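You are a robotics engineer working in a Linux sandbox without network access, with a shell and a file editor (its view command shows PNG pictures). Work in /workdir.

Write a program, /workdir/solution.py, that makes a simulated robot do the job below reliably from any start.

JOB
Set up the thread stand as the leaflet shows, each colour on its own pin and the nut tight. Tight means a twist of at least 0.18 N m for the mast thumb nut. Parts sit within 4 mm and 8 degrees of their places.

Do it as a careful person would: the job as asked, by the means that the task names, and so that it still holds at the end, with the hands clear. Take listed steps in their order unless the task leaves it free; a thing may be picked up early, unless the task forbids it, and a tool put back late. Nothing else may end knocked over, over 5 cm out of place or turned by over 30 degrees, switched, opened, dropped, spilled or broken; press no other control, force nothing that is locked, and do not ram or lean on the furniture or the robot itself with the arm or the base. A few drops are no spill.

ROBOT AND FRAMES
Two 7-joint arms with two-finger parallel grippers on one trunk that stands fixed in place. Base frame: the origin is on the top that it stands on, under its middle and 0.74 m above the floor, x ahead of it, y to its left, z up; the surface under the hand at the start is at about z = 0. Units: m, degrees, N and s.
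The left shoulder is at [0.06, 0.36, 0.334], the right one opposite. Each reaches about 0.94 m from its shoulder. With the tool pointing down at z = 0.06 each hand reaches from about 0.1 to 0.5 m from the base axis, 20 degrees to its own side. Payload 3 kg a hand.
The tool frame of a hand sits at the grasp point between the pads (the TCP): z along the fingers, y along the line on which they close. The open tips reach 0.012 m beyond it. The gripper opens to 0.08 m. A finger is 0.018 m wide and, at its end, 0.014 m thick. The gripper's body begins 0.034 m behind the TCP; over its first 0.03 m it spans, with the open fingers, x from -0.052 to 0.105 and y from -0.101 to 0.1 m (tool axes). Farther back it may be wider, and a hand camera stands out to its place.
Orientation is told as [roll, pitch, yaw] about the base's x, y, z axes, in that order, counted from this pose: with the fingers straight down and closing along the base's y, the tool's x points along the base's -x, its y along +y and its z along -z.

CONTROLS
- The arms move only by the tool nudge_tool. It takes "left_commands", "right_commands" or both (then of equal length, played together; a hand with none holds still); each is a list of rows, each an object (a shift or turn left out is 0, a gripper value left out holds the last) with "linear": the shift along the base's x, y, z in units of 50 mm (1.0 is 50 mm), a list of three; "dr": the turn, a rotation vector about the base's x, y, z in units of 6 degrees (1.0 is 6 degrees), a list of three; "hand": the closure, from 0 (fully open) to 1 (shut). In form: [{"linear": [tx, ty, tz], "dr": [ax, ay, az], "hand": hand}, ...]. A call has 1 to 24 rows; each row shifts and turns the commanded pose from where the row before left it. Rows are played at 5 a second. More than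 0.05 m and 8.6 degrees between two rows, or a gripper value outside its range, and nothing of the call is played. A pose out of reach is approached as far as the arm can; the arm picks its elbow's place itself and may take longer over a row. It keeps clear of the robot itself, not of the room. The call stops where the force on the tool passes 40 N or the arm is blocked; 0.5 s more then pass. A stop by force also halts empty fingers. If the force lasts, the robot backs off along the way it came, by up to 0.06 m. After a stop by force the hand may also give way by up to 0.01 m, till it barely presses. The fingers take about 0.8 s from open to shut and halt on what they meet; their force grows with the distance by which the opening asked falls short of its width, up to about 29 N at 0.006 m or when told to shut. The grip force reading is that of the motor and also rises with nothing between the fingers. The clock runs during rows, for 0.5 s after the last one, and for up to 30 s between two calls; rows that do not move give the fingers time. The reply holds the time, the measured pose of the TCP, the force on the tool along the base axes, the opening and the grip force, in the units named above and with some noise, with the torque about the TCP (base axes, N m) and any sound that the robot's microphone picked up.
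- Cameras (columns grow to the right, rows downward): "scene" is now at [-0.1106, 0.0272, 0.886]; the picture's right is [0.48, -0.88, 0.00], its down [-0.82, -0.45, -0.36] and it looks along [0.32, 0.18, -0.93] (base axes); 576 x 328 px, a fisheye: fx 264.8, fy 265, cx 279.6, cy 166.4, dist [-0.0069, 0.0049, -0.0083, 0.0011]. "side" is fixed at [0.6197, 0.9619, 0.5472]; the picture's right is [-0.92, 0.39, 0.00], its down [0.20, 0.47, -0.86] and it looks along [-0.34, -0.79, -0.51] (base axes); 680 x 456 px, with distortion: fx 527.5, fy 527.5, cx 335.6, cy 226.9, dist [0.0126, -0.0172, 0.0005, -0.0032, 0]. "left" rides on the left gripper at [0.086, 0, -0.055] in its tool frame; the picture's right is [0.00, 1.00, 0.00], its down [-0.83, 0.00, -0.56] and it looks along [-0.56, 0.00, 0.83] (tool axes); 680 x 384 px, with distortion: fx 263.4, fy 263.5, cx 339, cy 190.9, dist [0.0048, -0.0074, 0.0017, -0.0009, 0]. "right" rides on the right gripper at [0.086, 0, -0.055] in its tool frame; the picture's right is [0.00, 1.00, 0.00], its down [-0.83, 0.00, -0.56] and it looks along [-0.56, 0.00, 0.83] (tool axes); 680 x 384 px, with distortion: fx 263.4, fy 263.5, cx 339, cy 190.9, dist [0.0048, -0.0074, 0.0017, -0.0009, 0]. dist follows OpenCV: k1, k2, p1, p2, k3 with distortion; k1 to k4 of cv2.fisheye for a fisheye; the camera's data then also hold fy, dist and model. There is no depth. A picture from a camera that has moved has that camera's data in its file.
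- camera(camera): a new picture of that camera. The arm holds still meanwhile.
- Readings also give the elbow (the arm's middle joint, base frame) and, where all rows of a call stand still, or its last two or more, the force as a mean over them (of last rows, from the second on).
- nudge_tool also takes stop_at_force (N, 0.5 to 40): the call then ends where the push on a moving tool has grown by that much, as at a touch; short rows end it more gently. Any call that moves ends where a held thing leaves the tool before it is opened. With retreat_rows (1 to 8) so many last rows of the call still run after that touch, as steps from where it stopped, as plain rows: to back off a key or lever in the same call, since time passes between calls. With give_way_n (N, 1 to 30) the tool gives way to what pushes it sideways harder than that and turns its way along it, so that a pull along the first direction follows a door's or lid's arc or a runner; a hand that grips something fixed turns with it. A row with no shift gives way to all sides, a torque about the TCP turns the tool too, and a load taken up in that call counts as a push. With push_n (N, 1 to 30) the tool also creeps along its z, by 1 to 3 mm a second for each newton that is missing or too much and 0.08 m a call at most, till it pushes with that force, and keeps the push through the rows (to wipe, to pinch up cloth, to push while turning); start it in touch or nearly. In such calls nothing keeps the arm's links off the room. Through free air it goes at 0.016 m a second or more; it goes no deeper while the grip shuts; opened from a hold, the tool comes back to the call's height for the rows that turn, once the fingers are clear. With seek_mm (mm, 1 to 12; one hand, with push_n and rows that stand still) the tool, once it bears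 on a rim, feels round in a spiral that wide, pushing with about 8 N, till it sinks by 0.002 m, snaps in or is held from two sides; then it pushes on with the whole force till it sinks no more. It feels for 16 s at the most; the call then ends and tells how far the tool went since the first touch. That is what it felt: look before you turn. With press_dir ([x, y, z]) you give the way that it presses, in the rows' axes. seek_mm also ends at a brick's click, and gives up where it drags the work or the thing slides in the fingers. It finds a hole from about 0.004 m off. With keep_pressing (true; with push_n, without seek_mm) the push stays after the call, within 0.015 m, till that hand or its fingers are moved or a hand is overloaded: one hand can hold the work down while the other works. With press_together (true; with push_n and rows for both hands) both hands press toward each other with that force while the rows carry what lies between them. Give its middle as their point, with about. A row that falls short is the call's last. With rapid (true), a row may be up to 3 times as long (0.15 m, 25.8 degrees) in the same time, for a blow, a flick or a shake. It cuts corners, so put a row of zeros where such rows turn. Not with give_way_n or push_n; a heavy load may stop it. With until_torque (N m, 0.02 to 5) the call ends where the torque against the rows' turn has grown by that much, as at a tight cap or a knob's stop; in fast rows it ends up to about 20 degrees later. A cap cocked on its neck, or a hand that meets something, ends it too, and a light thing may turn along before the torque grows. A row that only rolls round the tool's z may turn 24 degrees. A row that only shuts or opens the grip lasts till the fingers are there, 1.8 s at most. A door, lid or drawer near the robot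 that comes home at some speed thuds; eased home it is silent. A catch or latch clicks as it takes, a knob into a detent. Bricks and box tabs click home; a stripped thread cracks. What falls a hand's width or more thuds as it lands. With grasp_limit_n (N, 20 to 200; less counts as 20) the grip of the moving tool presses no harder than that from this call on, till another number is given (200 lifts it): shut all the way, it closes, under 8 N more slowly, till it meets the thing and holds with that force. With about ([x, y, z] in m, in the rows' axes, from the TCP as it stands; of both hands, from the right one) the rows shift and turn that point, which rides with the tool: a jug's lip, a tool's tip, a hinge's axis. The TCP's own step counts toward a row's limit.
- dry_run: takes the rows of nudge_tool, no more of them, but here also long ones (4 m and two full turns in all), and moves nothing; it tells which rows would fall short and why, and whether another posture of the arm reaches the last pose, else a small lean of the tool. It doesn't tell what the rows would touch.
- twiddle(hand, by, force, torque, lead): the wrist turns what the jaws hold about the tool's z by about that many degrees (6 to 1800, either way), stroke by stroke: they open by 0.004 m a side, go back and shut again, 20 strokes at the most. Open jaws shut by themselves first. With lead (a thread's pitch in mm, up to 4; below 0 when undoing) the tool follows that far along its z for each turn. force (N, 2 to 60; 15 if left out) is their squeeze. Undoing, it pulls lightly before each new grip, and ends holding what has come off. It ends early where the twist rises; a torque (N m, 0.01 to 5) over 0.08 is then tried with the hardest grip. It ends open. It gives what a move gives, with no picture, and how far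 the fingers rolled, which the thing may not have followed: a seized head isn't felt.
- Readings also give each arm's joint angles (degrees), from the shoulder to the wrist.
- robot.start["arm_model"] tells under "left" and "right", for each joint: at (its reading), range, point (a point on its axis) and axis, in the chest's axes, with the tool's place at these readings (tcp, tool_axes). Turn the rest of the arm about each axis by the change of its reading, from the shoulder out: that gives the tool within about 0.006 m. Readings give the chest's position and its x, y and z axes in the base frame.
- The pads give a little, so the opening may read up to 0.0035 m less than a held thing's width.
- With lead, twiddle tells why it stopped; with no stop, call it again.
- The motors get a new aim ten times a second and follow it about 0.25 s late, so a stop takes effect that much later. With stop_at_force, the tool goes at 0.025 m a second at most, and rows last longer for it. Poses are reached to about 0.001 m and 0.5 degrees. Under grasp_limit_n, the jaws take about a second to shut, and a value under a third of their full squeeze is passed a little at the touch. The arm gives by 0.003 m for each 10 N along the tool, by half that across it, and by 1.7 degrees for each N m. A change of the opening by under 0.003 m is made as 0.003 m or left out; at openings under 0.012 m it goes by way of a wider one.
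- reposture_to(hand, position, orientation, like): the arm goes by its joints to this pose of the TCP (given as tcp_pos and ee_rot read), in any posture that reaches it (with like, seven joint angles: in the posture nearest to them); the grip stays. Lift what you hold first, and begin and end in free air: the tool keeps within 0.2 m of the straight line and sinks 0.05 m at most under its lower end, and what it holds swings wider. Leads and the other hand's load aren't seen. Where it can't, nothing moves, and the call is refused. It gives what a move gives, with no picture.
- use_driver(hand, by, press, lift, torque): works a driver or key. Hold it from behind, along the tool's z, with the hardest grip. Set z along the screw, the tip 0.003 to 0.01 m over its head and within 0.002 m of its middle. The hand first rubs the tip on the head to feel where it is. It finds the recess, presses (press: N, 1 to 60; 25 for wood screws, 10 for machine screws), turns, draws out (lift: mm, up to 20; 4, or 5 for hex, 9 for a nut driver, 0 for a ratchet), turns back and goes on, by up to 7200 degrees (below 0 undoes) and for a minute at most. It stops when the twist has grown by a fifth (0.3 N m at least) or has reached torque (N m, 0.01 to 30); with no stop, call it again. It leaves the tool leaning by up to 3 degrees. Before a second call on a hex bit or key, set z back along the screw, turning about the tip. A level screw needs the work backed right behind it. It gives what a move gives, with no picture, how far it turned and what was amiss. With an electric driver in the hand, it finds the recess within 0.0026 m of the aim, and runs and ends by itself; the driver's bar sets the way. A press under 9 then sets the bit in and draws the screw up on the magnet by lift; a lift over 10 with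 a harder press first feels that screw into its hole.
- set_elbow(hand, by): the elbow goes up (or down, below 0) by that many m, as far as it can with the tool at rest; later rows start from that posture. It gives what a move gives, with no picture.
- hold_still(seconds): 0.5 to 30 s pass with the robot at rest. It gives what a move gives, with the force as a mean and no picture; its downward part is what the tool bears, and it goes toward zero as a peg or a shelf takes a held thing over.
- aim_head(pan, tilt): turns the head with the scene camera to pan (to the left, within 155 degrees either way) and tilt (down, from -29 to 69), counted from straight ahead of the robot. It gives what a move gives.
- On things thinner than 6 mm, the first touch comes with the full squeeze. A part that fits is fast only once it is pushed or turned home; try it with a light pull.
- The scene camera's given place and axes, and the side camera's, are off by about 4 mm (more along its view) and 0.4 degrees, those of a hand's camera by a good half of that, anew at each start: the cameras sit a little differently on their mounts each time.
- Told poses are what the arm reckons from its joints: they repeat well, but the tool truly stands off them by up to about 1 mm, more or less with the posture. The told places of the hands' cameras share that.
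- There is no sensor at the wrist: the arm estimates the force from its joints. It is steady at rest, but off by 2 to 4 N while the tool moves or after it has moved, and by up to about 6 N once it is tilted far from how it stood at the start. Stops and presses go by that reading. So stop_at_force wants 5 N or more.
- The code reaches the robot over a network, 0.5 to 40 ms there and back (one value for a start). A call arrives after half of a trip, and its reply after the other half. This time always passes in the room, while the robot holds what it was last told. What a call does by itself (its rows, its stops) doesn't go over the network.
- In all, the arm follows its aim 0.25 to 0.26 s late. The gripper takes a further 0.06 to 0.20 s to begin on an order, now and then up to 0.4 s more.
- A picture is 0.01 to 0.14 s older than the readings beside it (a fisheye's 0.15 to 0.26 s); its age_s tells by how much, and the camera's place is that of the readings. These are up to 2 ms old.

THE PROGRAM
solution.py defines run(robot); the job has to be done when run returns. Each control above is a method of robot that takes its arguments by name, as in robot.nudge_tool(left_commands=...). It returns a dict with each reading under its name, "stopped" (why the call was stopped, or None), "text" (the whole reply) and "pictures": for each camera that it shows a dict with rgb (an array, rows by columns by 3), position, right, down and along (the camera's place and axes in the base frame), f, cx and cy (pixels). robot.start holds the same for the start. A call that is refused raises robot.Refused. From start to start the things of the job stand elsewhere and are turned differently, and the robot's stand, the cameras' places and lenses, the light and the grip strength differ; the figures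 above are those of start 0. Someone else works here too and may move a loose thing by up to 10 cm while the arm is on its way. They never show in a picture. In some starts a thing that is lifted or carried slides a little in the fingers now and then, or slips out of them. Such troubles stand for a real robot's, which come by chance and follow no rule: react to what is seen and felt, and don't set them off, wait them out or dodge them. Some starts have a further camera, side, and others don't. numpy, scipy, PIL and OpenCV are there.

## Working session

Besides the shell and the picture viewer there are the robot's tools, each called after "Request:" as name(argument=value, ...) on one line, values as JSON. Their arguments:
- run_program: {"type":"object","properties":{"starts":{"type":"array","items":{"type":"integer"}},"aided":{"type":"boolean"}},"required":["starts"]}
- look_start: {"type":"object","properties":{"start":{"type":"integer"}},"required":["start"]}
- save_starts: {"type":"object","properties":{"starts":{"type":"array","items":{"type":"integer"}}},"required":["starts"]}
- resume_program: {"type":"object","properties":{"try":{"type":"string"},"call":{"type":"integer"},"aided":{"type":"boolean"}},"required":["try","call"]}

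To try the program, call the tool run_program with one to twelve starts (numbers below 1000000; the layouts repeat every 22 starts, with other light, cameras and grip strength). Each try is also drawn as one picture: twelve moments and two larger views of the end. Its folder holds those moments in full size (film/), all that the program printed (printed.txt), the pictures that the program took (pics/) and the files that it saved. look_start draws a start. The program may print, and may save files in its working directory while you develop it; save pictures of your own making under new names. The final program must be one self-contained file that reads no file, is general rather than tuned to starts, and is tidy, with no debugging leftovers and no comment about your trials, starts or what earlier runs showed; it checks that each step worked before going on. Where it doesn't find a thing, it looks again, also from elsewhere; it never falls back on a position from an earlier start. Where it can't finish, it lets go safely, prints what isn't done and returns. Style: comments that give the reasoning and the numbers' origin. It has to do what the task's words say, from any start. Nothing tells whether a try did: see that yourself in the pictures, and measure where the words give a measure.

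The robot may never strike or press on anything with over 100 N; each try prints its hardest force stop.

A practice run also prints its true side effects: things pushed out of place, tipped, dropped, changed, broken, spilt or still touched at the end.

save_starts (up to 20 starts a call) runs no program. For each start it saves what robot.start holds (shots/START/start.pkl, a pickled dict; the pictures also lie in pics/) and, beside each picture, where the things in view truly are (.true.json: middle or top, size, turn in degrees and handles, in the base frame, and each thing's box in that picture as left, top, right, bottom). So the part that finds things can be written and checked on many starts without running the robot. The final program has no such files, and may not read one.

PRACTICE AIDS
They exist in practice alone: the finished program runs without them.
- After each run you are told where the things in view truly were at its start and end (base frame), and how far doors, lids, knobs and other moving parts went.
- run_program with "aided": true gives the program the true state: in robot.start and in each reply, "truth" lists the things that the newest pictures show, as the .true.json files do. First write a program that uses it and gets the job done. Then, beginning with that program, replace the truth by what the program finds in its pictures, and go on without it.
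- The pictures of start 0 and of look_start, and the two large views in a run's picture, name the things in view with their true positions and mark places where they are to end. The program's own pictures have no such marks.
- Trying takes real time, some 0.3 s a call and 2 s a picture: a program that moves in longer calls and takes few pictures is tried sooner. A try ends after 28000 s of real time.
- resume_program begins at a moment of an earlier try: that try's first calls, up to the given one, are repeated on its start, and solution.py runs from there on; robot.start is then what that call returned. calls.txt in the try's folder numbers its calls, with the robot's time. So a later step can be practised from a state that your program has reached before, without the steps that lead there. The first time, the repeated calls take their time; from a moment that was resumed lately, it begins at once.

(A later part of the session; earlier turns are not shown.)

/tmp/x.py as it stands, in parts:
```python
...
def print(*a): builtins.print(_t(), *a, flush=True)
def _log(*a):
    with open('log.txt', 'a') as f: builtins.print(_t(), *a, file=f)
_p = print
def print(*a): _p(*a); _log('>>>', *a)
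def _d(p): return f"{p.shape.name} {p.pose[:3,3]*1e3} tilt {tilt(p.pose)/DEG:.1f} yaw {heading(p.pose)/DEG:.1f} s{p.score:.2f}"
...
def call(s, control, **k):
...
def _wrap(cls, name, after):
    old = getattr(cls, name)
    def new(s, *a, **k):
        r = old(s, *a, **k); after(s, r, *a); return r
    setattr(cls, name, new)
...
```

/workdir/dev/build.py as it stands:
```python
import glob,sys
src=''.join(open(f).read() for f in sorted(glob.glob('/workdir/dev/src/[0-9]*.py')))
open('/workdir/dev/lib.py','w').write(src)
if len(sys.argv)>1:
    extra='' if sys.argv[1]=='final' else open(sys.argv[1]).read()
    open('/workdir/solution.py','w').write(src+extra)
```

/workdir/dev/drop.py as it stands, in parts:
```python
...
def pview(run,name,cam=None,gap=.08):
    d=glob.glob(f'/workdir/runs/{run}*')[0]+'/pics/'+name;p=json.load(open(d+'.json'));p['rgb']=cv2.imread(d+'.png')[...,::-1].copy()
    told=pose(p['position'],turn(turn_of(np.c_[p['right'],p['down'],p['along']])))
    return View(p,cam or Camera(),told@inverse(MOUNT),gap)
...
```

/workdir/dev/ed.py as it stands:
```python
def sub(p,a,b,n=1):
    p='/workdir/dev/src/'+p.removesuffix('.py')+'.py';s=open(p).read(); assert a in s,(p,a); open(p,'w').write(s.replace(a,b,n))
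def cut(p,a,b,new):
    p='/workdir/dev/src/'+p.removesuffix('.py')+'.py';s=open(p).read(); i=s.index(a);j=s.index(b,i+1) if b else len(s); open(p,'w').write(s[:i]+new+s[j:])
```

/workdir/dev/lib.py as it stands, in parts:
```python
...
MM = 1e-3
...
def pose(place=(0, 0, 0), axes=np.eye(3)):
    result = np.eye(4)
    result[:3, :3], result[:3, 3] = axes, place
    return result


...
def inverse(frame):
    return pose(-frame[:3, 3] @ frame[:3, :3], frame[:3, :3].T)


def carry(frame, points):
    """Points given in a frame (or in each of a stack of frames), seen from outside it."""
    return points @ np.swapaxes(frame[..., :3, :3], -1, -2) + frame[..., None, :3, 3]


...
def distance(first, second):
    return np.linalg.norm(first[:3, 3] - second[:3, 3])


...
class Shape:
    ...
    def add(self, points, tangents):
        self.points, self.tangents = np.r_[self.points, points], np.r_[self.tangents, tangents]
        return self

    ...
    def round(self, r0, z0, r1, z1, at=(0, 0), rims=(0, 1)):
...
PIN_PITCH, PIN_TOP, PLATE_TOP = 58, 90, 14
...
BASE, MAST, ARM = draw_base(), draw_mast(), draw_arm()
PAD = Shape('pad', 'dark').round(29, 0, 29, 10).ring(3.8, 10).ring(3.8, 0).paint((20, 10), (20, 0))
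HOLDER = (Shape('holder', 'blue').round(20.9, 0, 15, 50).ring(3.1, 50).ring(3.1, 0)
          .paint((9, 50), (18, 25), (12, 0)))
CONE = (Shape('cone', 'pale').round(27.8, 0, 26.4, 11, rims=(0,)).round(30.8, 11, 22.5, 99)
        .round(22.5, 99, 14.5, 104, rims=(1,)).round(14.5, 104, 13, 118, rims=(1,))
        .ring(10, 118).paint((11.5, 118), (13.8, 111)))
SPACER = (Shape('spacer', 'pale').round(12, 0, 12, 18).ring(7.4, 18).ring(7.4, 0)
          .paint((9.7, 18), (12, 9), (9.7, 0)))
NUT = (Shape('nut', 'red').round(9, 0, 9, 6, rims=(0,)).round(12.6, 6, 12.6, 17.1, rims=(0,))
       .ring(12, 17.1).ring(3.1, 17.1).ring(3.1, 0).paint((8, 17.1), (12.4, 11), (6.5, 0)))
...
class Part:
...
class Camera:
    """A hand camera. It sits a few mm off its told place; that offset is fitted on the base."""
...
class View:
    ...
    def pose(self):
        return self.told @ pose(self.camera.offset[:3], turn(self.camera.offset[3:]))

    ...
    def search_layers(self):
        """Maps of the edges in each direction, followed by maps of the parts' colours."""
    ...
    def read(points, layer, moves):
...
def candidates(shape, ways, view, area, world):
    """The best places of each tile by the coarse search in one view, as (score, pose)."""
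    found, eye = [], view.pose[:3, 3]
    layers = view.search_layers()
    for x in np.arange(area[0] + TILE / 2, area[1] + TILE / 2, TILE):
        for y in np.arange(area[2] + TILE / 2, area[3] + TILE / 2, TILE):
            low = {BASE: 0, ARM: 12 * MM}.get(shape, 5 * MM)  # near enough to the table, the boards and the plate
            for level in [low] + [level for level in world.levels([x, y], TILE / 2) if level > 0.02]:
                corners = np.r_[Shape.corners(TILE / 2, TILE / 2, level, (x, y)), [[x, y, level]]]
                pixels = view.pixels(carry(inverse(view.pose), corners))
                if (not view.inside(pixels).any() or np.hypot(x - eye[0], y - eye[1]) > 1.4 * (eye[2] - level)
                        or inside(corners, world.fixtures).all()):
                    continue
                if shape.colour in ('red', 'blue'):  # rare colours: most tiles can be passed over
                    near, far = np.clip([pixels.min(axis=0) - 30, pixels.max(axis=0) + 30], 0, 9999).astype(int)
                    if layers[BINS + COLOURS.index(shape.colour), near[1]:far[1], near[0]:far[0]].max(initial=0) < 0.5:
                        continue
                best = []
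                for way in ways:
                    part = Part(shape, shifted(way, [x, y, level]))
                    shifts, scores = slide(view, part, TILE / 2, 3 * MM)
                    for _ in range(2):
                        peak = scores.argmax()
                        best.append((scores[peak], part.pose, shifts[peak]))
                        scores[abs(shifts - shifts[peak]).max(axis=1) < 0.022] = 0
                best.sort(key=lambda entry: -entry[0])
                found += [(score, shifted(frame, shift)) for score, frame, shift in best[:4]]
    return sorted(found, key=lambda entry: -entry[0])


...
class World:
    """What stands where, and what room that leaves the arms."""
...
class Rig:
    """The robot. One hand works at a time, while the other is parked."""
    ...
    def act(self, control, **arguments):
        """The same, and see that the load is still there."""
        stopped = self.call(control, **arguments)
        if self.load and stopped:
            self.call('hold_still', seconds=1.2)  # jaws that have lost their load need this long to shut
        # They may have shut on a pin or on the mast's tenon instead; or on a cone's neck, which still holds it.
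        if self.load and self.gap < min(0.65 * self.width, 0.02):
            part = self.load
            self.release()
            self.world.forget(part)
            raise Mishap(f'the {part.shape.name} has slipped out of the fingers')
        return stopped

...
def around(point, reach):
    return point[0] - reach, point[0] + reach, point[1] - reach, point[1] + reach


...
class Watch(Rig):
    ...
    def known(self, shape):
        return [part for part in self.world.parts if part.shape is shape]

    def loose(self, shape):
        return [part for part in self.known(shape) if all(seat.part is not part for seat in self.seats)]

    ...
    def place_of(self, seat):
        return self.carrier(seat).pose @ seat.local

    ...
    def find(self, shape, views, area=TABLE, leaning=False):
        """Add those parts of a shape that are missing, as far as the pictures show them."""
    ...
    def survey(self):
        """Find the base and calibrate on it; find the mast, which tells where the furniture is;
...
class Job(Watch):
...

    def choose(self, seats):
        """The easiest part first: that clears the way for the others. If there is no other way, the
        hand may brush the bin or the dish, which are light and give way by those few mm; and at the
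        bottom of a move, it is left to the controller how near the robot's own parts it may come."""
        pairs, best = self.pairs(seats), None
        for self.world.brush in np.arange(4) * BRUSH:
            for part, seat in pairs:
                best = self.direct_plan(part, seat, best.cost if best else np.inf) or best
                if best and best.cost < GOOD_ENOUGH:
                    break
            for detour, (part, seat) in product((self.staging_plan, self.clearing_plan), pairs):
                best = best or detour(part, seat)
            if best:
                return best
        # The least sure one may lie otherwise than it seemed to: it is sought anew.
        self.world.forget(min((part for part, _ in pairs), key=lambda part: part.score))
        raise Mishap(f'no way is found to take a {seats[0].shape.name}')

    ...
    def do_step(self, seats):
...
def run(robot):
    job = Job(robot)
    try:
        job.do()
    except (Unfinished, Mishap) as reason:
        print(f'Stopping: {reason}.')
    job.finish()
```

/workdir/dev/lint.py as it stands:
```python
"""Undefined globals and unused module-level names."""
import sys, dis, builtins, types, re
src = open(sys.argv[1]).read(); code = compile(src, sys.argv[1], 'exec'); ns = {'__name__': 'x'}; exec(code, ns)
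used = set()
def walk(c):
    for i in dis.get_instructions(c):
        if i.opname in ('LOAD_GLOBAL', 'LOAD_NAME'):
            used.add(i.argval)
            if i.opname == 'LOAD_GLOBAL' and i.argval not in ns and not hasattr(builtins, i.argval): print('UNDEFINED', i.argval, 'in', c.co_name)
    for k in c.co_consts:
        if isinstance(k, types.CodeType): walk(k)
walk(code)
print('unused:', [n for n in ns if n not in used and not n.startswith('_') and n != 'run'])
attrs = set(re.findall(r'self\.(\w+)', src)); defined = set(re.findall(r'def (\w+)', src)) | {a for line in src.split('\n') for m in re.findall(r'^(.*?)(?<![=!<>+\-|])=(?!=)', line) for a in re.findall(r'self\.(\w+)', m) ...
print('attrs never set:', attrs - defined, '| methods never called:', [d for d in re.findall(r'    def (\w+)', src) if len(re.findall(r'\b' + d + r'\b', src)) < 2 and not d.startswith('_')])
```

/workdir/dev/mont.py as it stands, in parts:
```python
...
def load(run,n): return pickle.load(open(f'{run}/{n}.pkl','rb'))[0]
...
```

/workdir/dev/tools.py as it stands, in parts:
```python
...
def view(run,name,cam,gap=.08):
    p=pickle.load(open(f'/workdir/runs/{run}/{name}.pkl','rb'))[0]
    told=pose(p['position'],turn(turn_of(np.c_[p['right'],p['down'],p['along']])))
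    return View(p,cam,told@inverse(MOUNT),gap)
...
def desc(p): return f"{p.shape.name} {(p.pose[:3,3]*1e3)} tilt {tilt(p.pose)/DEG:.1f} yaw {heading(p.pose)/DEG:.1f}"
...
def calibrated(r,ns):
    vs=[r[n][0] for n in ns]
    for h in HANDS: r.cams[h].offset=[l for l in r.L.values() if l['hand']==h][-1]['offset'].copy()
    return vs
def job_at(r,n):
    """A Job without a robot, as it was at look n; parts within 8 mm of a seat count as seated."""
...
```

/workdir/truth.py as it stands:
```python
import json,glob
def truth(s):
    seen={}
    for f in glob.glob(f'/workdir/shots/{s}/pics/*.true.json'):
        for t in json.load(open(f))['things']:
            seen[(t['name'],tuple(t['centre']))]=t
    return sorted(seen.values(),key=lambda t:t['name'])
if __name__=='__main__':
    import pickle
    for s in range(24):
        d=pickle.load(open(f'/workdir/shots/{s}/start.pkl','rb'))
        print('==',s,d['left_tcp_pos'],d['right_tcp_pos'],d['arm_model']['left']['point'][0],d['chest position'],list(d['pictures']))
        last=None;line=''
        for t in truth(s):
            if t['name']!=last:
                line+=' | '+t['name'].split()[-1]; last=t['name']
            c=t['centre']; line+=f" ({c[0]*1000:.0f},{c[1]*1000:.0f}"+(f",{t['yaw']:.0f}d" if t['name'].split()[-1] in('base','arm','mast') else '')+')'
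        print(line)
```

```bash
cd /workdir/runs; for d in $(ls | awk -F_ '$1>=23 && $1!=45 && $1!=46 && $1!=47&& $1!=48&& $1!=49&& $1!=50'); do f=$d/printed.txt; [ -f $f ] || continue; s=$(grep -o "the [a-z ]* has slipped" $f | sed 's/the //; s/ has slipped//' | tr '\n' ','); ok=$(grep -c "is set up" $f); echo "$d $ok $s"; done > /tmp/slips.txt; wc -l < /tmp/slips.txt; awk 'NF>2' /tmp/slips.txt | tr '\n' ';'; echo; cut -d' ' -f3- /tmp/slips.txt | tr ',' '\n' | sort | uniq -c
```

```text
120
024_start67 1 guide arm,;030_start75 1 pad,;030_start77 1 cone,cone,;030_start91 1 cone,nut,;031_start81 1 holder,cone,;031_start85 1 cone,;031_start86 1 holder,;031_start87 1 cone,;032_start104 1 pad,holder,;032_start106 0 pad,;032_start98 0 cone,;035_start120 1 cone,;037_start133 0 mast,;038_start157 1 spacer,nut,;038_start158 1 pad,cone,nut,;038_start159 1 nut,;038_start167 0 holder,guide arm,guide arm,guide arm,;039_start168 1 cone,;039_start169 1 holder,;039_start173 1 cone,cone,;039_start176 0 mast,;040_start186 1 holder,cone,;041_start176 1 mast,guide arm,;042_start203 1 pad,;042_start209 1 guide arm,;042_start210 1 holder,;042_start211 1 pad,;043_start224 1 cone,cone,;043_start226 1 nut,;043_start228 1 guide arm,nut,;043_start231 1 pad,pad,;044_start232 0 holder,;044_start235 0 cone,;044_start237 1 pad,;044_start238 1 guide arm,;044_start240 0 nut,nut,nut,;051_start244 0 pad,pad,;051_start248 1 pad,;051_start249 1 pad,;051_start250 1 nut,;051_start253 1 cone,;
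    120 
     17 cone
      8 guide arm
      8 holder
      3 mast
     10 nut
     13 pad
      1 spacer
```

```bash
cd /workdir/dev; export OMP_NUM_THREADS=1 PYTHONPATH=$PYTHONPATH:.; python3 - <<'EOF'
from ed import *
sub('9b_job','''    def choose(self, seats):
        """The easiest part first: that clears the way for the others. If there is no other way, the
        hand may brush the bin or the dish, which are light and give way by those few mm; and at the
        bottom of a move, it is left to the controller how near the robot's own parts it may come."""
        pairs, best = self.pairs(seats), None
''','''    def on_stand(self, part):
        points = carry(inverse(self.known(BASE)[0].pose) @ part.pose, part.shape.bulk)
        return abs(points[:, :2]).max(axis=1).min() < PIN_PITCH * MM + CONE.radius

    def choose(self, seats):
        """A part that has fallen onto the stand comes first, or others would be put on top of it. Else
        the easiest one does: that clears the way for the others. If there is no other way, the
        hand may brush the bin or the dish, which are light and give way by those few mm; and at the
        bottom of a move, it is left to the controller how near the robot's own parts it may come."""
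        pairs, best = self.pairs(seats), None
        pairs = [(part, seat) for part, seat in pairs if self.on_stand(part)] or pairs
''')
EOF
python3 build.py; python3 lint.py lib.py; cat > mkres3.py <<'EOF'
"""solution.py that resumes while the mast is still in its rest: surveys anew, counts parts at seats as seated; stops after N steps."""
import pickle,base64,subprocess,sys
st=pickle.load(open('/workdir/shots/4/start.pkl','rb'))
S={k:st[k] for k in ('arm_model','chest position','chest axes')}
extra=open('dbg.py').read()+f'''
import base64
_S = pickle.loads(base64.b64decode({base64.b64encode(pickle.dumps(S))!r}))
_winit = World.__init__
World.__init__ = lambda s, start: _winit(s, dict(_S, **{{k: start[k] for k in _S if k in start}}))
def _do(j):
    j.survey()
    for s in j.seats[:8]:
        s.part = next((p for p in j.known(s.shape) if distance(p.pose, j.place_of(s)) < .005), None)
    print('seated', [s.name for s in j.seats if s.part])
    for seats in j.steps[:{sys.argv[1]}]: j.do_step(seats)
Job.do = _do
'''
open('/tmp/x.py','w').write(extra);subprocess.run(['python3','build.py','/tmp/x.py'])
EOF
python3 mkres3.py 1
```

```text
unused: []
attrs never set: set() | methods never called: []
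```

Request:
resume_program(try="051_start244", call=166)

```text
start 244: the program ran to its end; ended at 2792 s after 1217 calls; force stops 0; side effects: none; picture: runs/052_start244/film.png
truly, at the start (base frame, m): thread stand base middle [0.355, -0.05, 0.045], turned -90.0 degrees; cone pad middle [0.253, -0.212, 0.013], turned -90.0 degrees; cone holder middle [0.479, -0.395, 0.033], turned 156.0 degrees; overlock cone middle [0.446, 0.107, 0.067], turned 6.0 degrees; cone pad middle [0.232, -0.3, 0.013], turned 135.0 degrees; cone holder middle [0.415, -0.29, 0.033], turned -90.0 degrees; overlock cone middle [0.185, 0.22, 0.059], turned 143.0 degrees; cone pad middle [0.222, -0.39, 0.013], turned 88.0 degrees; cone holder middle [0.387, -0.358, 0.033], turned 87.0 degrees; overlock cone middle [0.246, 0.126, 0.067], turned -11.0 degrees; cone pad middle [0.339, -0.243, 0.013], turned -3.0 degrees; cone holder middle [0.469, -0.195, 0.033], turned -162.0 degrees; overlock cone middle [0.383, 0.193, 0.067], turned 89.0 degrees; square mast middle [0.483, -0.345, 0.118], turned -90.0 degrees; thread guide arm middle [0.32, 0.31, 0.018], turned 0.0 degrees; thread guide arm middle [0.32, 0.36, 0.018], turned 0.0 degrees
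truly, at the end (base frame, m): thread stand base middle [0.352, -0.051, 0.045], turned -90.0 degrees; cone pad middle [0.294, 0.005, 0.019], turned -77.0 degrees; cone holder middle [0.479, -0.395, 0.033], turned 156.0 degrees; overlock cone middle [0.446, 0.107, 0.067], turned 6.0 degrees; cone pad middle [0.372, -0.011, 0.019], turned -124.0 degrees; cone holder middle [0.415, -0.29, 0.033], turned -90.0 degrees; overlock cone middle [0.185, 0.22, 0.059], turned 143.0 degrees; cone pad middle [0.295, -0.111, 0.029], turned 178.0 degrees; cone holder middle [0.387, -0.358, 0.033], turned 87.0 degrees; overlock cone middle [0.379, -0.224, 0.067], turned -72.0 degrees; cone pad middle [0.295, -0.11, 0.019], turned -4.0 degrees; cone holder middle [0.469, -0.195, 0.033], turned -162.0 degrees; overlock cone middle [0.383, 0.193, 0.067], turned 89.0 degrees; square mast middle [0.483, -0.345, 0.118], turned -90.0 degrees; thread guide arm middle [0.32, 0.31, 0.018], turned 0.0 degrees; thread guide arm middle [0.32, 0.36, 0.018], turned 0.0 degrees
k is not home.
[ 853.7  130 c296 p77] Once more: the pad for black is not home.
[ 923.1  132 c334 p84] Once more: the pad for black is not home.
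[ 993.3  134 c372 p91] Once more: the pad for black is not home.
[1006.0  136 c380 p92] Once more: things have changed round a pad.
[1048.4  138 c401 p96] The pad for black has met the rim of its seat.
[1072.1  138 c418 p100] Once more: the pad for black is not home.
[1142.0  140 c456 p107] Once more: the pad for black is not home.
[1165.8  142 c468 p109] Once more: things have changed round a pad.
[1200.5  178 c472 p110] Once more: things have changed round a pad.
[1279.8  212 c495 p113] Once more: the pad has slipped out of the fingers.
[1373.9  227 c542 p123] Once more: the pad for black is not home.
[1535.8  287 c605 p133] Once more: the pad for black is not home.
[1674.3  346 c656 p143] Once more: the pad for black is not home.
[1816.6  404 c709 p153] Once more: the pad for black is not home.
[2038.7  660 c788 p166] Once more: the pad for black is not home.
[2166.1  703 c832 p171] It may have fallen into place: the pad has slipped out of the fingers.
[2199.7  749 c837 p173] Once more: a pad is not where it was.
[2290.1  769 c879 p183] Once more: the pad for white is not home.
[2348.7  772 c910 p190] Once more: the pad for white is not home.
[2366.2  773 c920 p191] Once more: things have changed round a pad.
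[2420.3  776 c949 p198] Once more: the pad for white is not home.
[2480.9  779 c982 p205] Once more: the pad for white is not home.
[2553.6  781 c1020 p212] Once more: the pad for white is not home.
[2567.1  782 c1026 p214] Once more: things have changed round a pad.
[2585.1  785 c1037 p215] Once more: things have changed round a pad.
[2596.8  787 c1042 p217] Once more: things have changed round a pad.
[2602.4  789 c1045 p218] Once more: things have changed round a pad.
[2616.3  791 c1054 p219] Once more: things have changed round a pad.
[2643.3  793 c1069 p221] Once more: the hand met something on its way down to a pad.
[2717.6  795 c1109 p228] Once more: the pad for white is not home.
[2783.8  797 c1144 p235] Once more: the pad for white is not home.
[2783.8  797 c1144 p235] Stopping: the tries are used up.
[2791.8  797 c1149 p235] Not done: pad for white, pad for green, pad for khaki, holder for black, holder for white, holder for green, holder for khaki, mast, black cone, white cone, green cone, khaki cone, lower guide arm, spacer, upper guide arm, nut, tightening the nut.
[2791.8  797 c1149 p235] END
```

```bash
cd /workdir/dev; head -5 ../runs/052_start244/printed.txt; grep -E "SURVEY (pad|base)|PLAN|>>>|SITS|TOOK|MOVED" ../runs/052_start244/log.txt | cut -c1-170 | head -50
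```

```text
[ 498.4   82 c141 p46] survey 15 parts
[ 498.4   82 c141 p46] seated []
[ 588.4   89 c175 p53] Once more: the pad for black is not home.
[ 658.1   91 c213 p60] Once more: the pad for black is not home.
[ 796.9  128 c265 p70] Once more: the pad for black is not home.
[ 498.4   82 c141 p46] SURVEY base [354.8 -50.6   0.8] tilt 0.0 yaw 0.0 s0.85 
[ 498.4   82 c141 p46] SURVEY pad [ 221.9 -388.9    8. ] tilt 0.0 yaw 0.0 s0.94 
[ 498.4   82 c141 p46] >>> survey 15 parts
[ 498.4   82 c141 p46] >>> seated []
[ 498.4   88 c141 p46] PLAN right pad [ 221.9 -388.9    8. ] tilt 0.0 yaw 0.0 s0.94 -> pad for black cost 8.7
[ 554.7   88 c152 p48] TOOK pad [ 269.5 -361.6  145.7] tilt 0.0 yaw -0.1 s0.95 gap 47.2 lean 45
[ 580.3   89 c168 p51] SITS False [51] pad [297.    8.8  22.8] tilt 0.8 yaw 0.1 s0.96 off [ 0.  -0.7  7.5] 
[ 588.4   89 c175 p53] SITS False [51, 52, 53] pad [296.7   8.9  24.5] tilt 0.2 yaw 0.0 s0.93 off [ 0.1 -0.9  9.4] 
[ 588.4   89 c175 p53] >>> Once more: the pad for black is not home.
[ 588.4   90 c175 p53] PLAN left pad [296.7   8.9  24.5] tilt 0.2 yaw 0.0 s0.93 -> pad for black cost 10.2
[ 624.4   90 c192 p55] TOOK pad [298.1   8.8 145.3] tilt 3.3 yaw -0.0 s0.88 gap 47.4 lean 45
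[ 647.7   91 c206 p58] SITS False [58] pad [297.7   6.6  23.8] tilt 1.0 yaw 0.0 s0.94 off [ 0.3 -0.3  7.5] 
[ 658.1   91 c213 p60] SITS False [58, 59, 60] pad [297.7   6.9  23.8] tilt 1.3 yaw 1.1 s0.89 off [ 0.1 -0.2  9. ] 
[ 658.1   91 c213 p60] >>> Once more: the pad for black is not home.
[ 658.1  124 c213 p60] PLAN left pad [297.7   6.9  23.8] tilt 1.3 yaw 1.1 s0.89 -> STAGE cost 14.6
[ 709.7  124 c222 p62] TOOK pad [297.9   6.  146.1] tilt 1.6 yaw 1.0 s0.94 gap 47.7 lean 43
[ 731.3  127 c232 p63] PLAN left pad [200.  -3.   1.] tilt 0.0 yaw 1.2 s0.94 -> pad for black cost 2.9
[ 762.3  128 c244 p65] TOOK pad [199.2  -3.5 145.7] tilt 0.1 yaw 1.3 s0.77 gap 47.5 lean 0
[ 785.9  128 c258 p68] SITS False [68] pad [298.9   6.3  25.3] tilt 0.5 yaw 0.0 s0.90 off [ 0.6 -0.2  9.8] 
[ 796.9  128 c265 p70] SITS False [68, 69, 70] pad [298.4   6.3  24.5] tilt 0.2 yaw -0.0 s0.85 off [0.2 0.1 9.6] 
[ 796.9  128 c265 p70] >>> Once more: the pad for black is not home.
[ 796.9  129 c265 p70] PLAN left pad [298.4   6.3  24.5] tilt 0.2 yaw -0.0 s0.85 -> pad for black cost 11.0
[ 819.1  130 c274 p72] TOOK pad [299.3   6.  145.4] tilt 3.1 yaw 0.0 s0.89 gap 47.8 lean 45
[ 842.6  130 c288 p75] SITS False [75] pad [297.7   6.6  24. ] tilt 0.8 yaw 0.1 s0.95 off [-0.3  0.1  7.9] 
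[ 853.7  130 c296 p77] SITS False [75, 76, 77] pad [297.7   6.7  24.3] tilt 0.4 yaw 0.1 s0.90 off [-0.7  0.4  9.5] 
[ 853.7  130 c296 p77] >>> Once more: the pad for black is not home.
[ 853.7  131 c296 p77] PLAN right pad [297.7   6.7  24.3] tilt 0.4 yaw 0.1 s0.90 -> pad for black cost 12.0
[ 886.7  132 c310 p79] TOOK pad [298.2   6.6 146. ] tilt 2.0 yaw 0.3 s0.78 gap 47.7 lean 45
[ 914.9  132 c327 p82] SITS False [82] pad [297.6   8.8  22.7] tilt 1.5 yaw 0.1 s0.92 off [ 0.1 -0.1  7.4] 
[ 923.1  132 c334 p84] SITS False [82, 83, 84] pad [297.6   8.7  24. ] tilt 0.3 yaw -0.3 s0.92 off [-0.   0.   9.5] 
[ 923.1  132 c334 p84] >>> Once more: the pad for black is not home.
[ 923.1  133 c334 p84] PLAN left pad [297.6   8.7  24. ] tilt 0.3 yaw -0.3 s0.92 -> pad for black cost 12.7
[ 958.1  134 c350 p86] TOOK pad [297.9   8.2 146. ] tilt 1.1 yaw -0.4 s0.91 gap 47.7 lean 45
[ 982.1  134 c364 p89] SITS False [89] pad [298.2   6.7  24.3] tilt 1.1 yaw 0.2 s0.95 off [0.1 0.4 8.5] 
[ 993.3  134 c372 p91] SITS False [89, 90, 91] pad [297.9   6.8  24.1] tilt 0.6 yaw 0.1 s0.90 off [-0.3  0.5  9.4] 
[ 993.3  134 c372 p91] >>> Once more: the pad for black is not home.
[ 993.3  135 c372 p91] PLAN right pad [297.9   6.8  24.1] tilt 0.6 yaw 0.1 s0.90 -> pad for black cost 13.4
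[1006.0  136 c380 p92] >>> Once more: things have changed round a pad.
[1006.0  137 c380 p92] PLAN right pad [297.8   8.   25.8] tilt 3.8 yaw 0.3 s0.96 -> pad for black cost 12.6
[1032.7  137 c391 p94] TOOK pad [295.6   8.9 147.6] tilt 1.8 yaw -0.4 s0.91 gap 55.8 lean 45
[1048.4  138 c401 p96] >>> The pad for black has met the rim of its seat.
[1063.8  138 c411 p98] SITS False [98] pad [296.7   9.7  22.7] tilt 0.5 yaw -0.1 s0.98 off [ 0.3 -0.5  7.5] 
[1072.1  138 c418 p100] SITS False [98, 99, 100] pad [296.4  10.   24.6] tilt 0.1 yaw -0.2 s0.93 off [ 0.4 -0.6  9.6] 
[1072.1  138 c418 p100] >>> Once more: the pad for black is not home.
[1072.1  139 c418 p100] PLAN left pad [296.4  10.   24.6] tilt 0.1 yaw -0.2 s0.93 -> pad for black cost 14.3
[1107.3  139 c434 p102] TOOK pad [296.3  10.4 146.3] tilt 3.2 yaw 0.1 s0.93 gap 48.0 lean 45
[1130.8  140 c448 p105] SITS False [105] pad [297.1   8.5  23.5] tilt 1.2 yaw -0.1 s0.93 off [0.4 0.5 7.4] 
[1142.0  140 c456 p107] SITS False [105, 106, 107] pad [297.    8.6  23.1] tilt 2.1 yaw 1.1 s0.85 off [0.2 0.5 8.4] 
[1142.0  140 c456 p107] >>> Once more: the pad for black is not home.
[1142.0  141 c456 p107] PLAN right pad [297.    8.6  23.1] tilt 2.1 yaw 1.1 s0.85 -> pad for black cost 16.8
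```

```bash
cd /workdir/dev; export OMP_NUM_THREADS=1 PYTHONPATH=$PYTHONPATH:.; cat > t20.py <<'EOF'
from drop import *
r=Run('052_start244'); calibrated(r,[1])
for seated in (2,0):
    j=job_at(r,47); cam=Camera(); cam.offset=r.cams['right'].offset; cam.gains=[l for l in r.L.values() if l['hand']=='right'][0]['gains']
    for s in j.seats[:seated]: s.part=Part(PAD,j.place_of(s)); j.world.parts.append(s.part)
    j.world.lost[PAD]=Part(PAD,pose([.41,0,.15]))
    vs=[pview('051_start244',f'{n}_right',cam) for n in (208,212,215)]
    t=time.time(); j.find(PAD,vs,around([.41,0],.2),leaning=True)
    print('seated',seated,[desc(p)+' %.2f'%p.score for p in j.loose(PAD)],'%.0fs'%(time.time()-t))
EOF
python3 t20.py; python3 - <<'EOF'
from ed import *
sub('4_search','''    layers = view.search_layers()
    for x in np.arange''','''    layers = view.search_layers()
    low = {BASE: 0, ARM: 12 * MM}.get(shape, 5 * MM)  # near enough to the table and the boards
    raised = 12 * MM if shape in world.lost else 0.02  # only a part that has been lost may lie on the bare plate
    for x in np.arange''')
sub('4_search','''            low = {BASE: 0, ARM: 12 * MM}.get(shape, 5 * MM)  # near enough to the table, the boards and the plate
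''','')
sub('4_search','if level > 0.02]:','if level > raised]:')
EOF
python3 build.py; python3 t20.py
```

```text
seated 2 ['pad [ 221.9 -388.9    8. ] tilt 0.0 yaw 0.0 0.00', 'pad [ 524.  -192.8   20.4] tilt 44.7 yaw -0.5 0.59'] 10s
seated 0 ['pad [ 221.9 -388.9    8. ] tilt 0.0 yaw 0.0 0.00', 'pad [ 296.3 -106.3   15.8] tilt 5.0 yaw -66.5 0.80', 'pad [ 524.1 -176.4   20.8] tilt 45.5 yaw 13.1 0.62', 'pad [ 509.8 -110.6   31.3] tilt 43.1 yaw 0.7 0.56'] 10s
seated 2 ['pad [ 221.9 -388.9    8. ] tilt 0.0 yaw 0.0 0.00', 'pad [374.8  -8.1  14.7] tilt 0.0 yaw 0.1 0.93'] 0s
seated 0 ['pad [ 221.9 -388.9    8. ] tilt 0.0 yaw 0.0 0.00', 'pad [ 296.4 -106.5   14.5] tilt 0.0 yaw 0.0 0.98', 'pad [296.6   8.6  14.9] tilt 0.0 yaw 0.1 0.97', 'pad [374.8  -8.1  14.7] tilt 0.0 yaw 0.1 0.93'] 1s
```

```bash
cd /workdir/dev; export OMP_NUM_THREADS=1 PYTHONPATH=$PYTHONPATH:.; cat > letgo.py <<'EOF'

# ---- practice harness: let go of some parts on the way, to exercise the recovery
_G = np.random.default_rng(); _DROPPED = set(); _CD = [None]
_ODDS = {PAD: .2, HOLDER: .25, MAST: .4, CONE: .2, ARM: .35, SPACER: .5, NUT: .6}
_take2 = Job.take
def take2(s, plan):
    _CD[0] = None; _take2(s, plan)
    if plan.seat and plan.seat.name not in _DROPPED:
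        _DROPPED.add(plan.seat.name)
        if _G.random() < _ODDS[plan.part.shape]: _CD[0] = int(_G.integers(1, 8))
Job.take = take2
_thread2 = Job.thread
def thread2(s, *a):
    if _CD[0] is not None: _CD[0] = 0
    return _thread2(s, *a)
Job.thread = thread2
_act2 = Rig.act
def act2(s, control, **k):
    if s.load and _CD[0] is not None:
        _CD[0] -= 1
        if _CD[0] < 0:
            _CD[0] = None; b = s.known(BASE)[0]
            print('LETGO', s.load.shape.name, 'rel base', ((s.load.middle - b.pose[:3, 3]) * 1e3).round())
            d = (_G.normal(0, .1, 3) * [1, 1, 0]); h = float(np.clip(1 - (s.width + .003) / .08, 0, 1))
            s.call('nudge_tool', **{s.hand + '_commands': [{'hand': h, 'linear': d.tolist()}, {'linear': d.tolist()}, {'linear': (-d).tolist()}, {'linear': (-d).tolist()}, {}, {}, {}]})
            s.call('nudge_tool', **{s.hand + '_commands': [{'hand': 1}, {}]})
    return _act2(s, control, **k)
Rig.act = act2
_wrap(Watch, 'find', lambda s, r, shape, *a: s.world.rest and _log('FIND', [_d(p) for p in s.loose(shape)]))
print = lambda *a: (_log('>>>', *a), _p(*a) if any(w in str(a[0]) for w in ('LETGO', 'Stopping', 'set up', 'Traceback')) else None)
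EOF
cat dbg.py letgo.py > /tmp/x.py; python3 build.py /tmp/x.py
```

```text
(no output)
```

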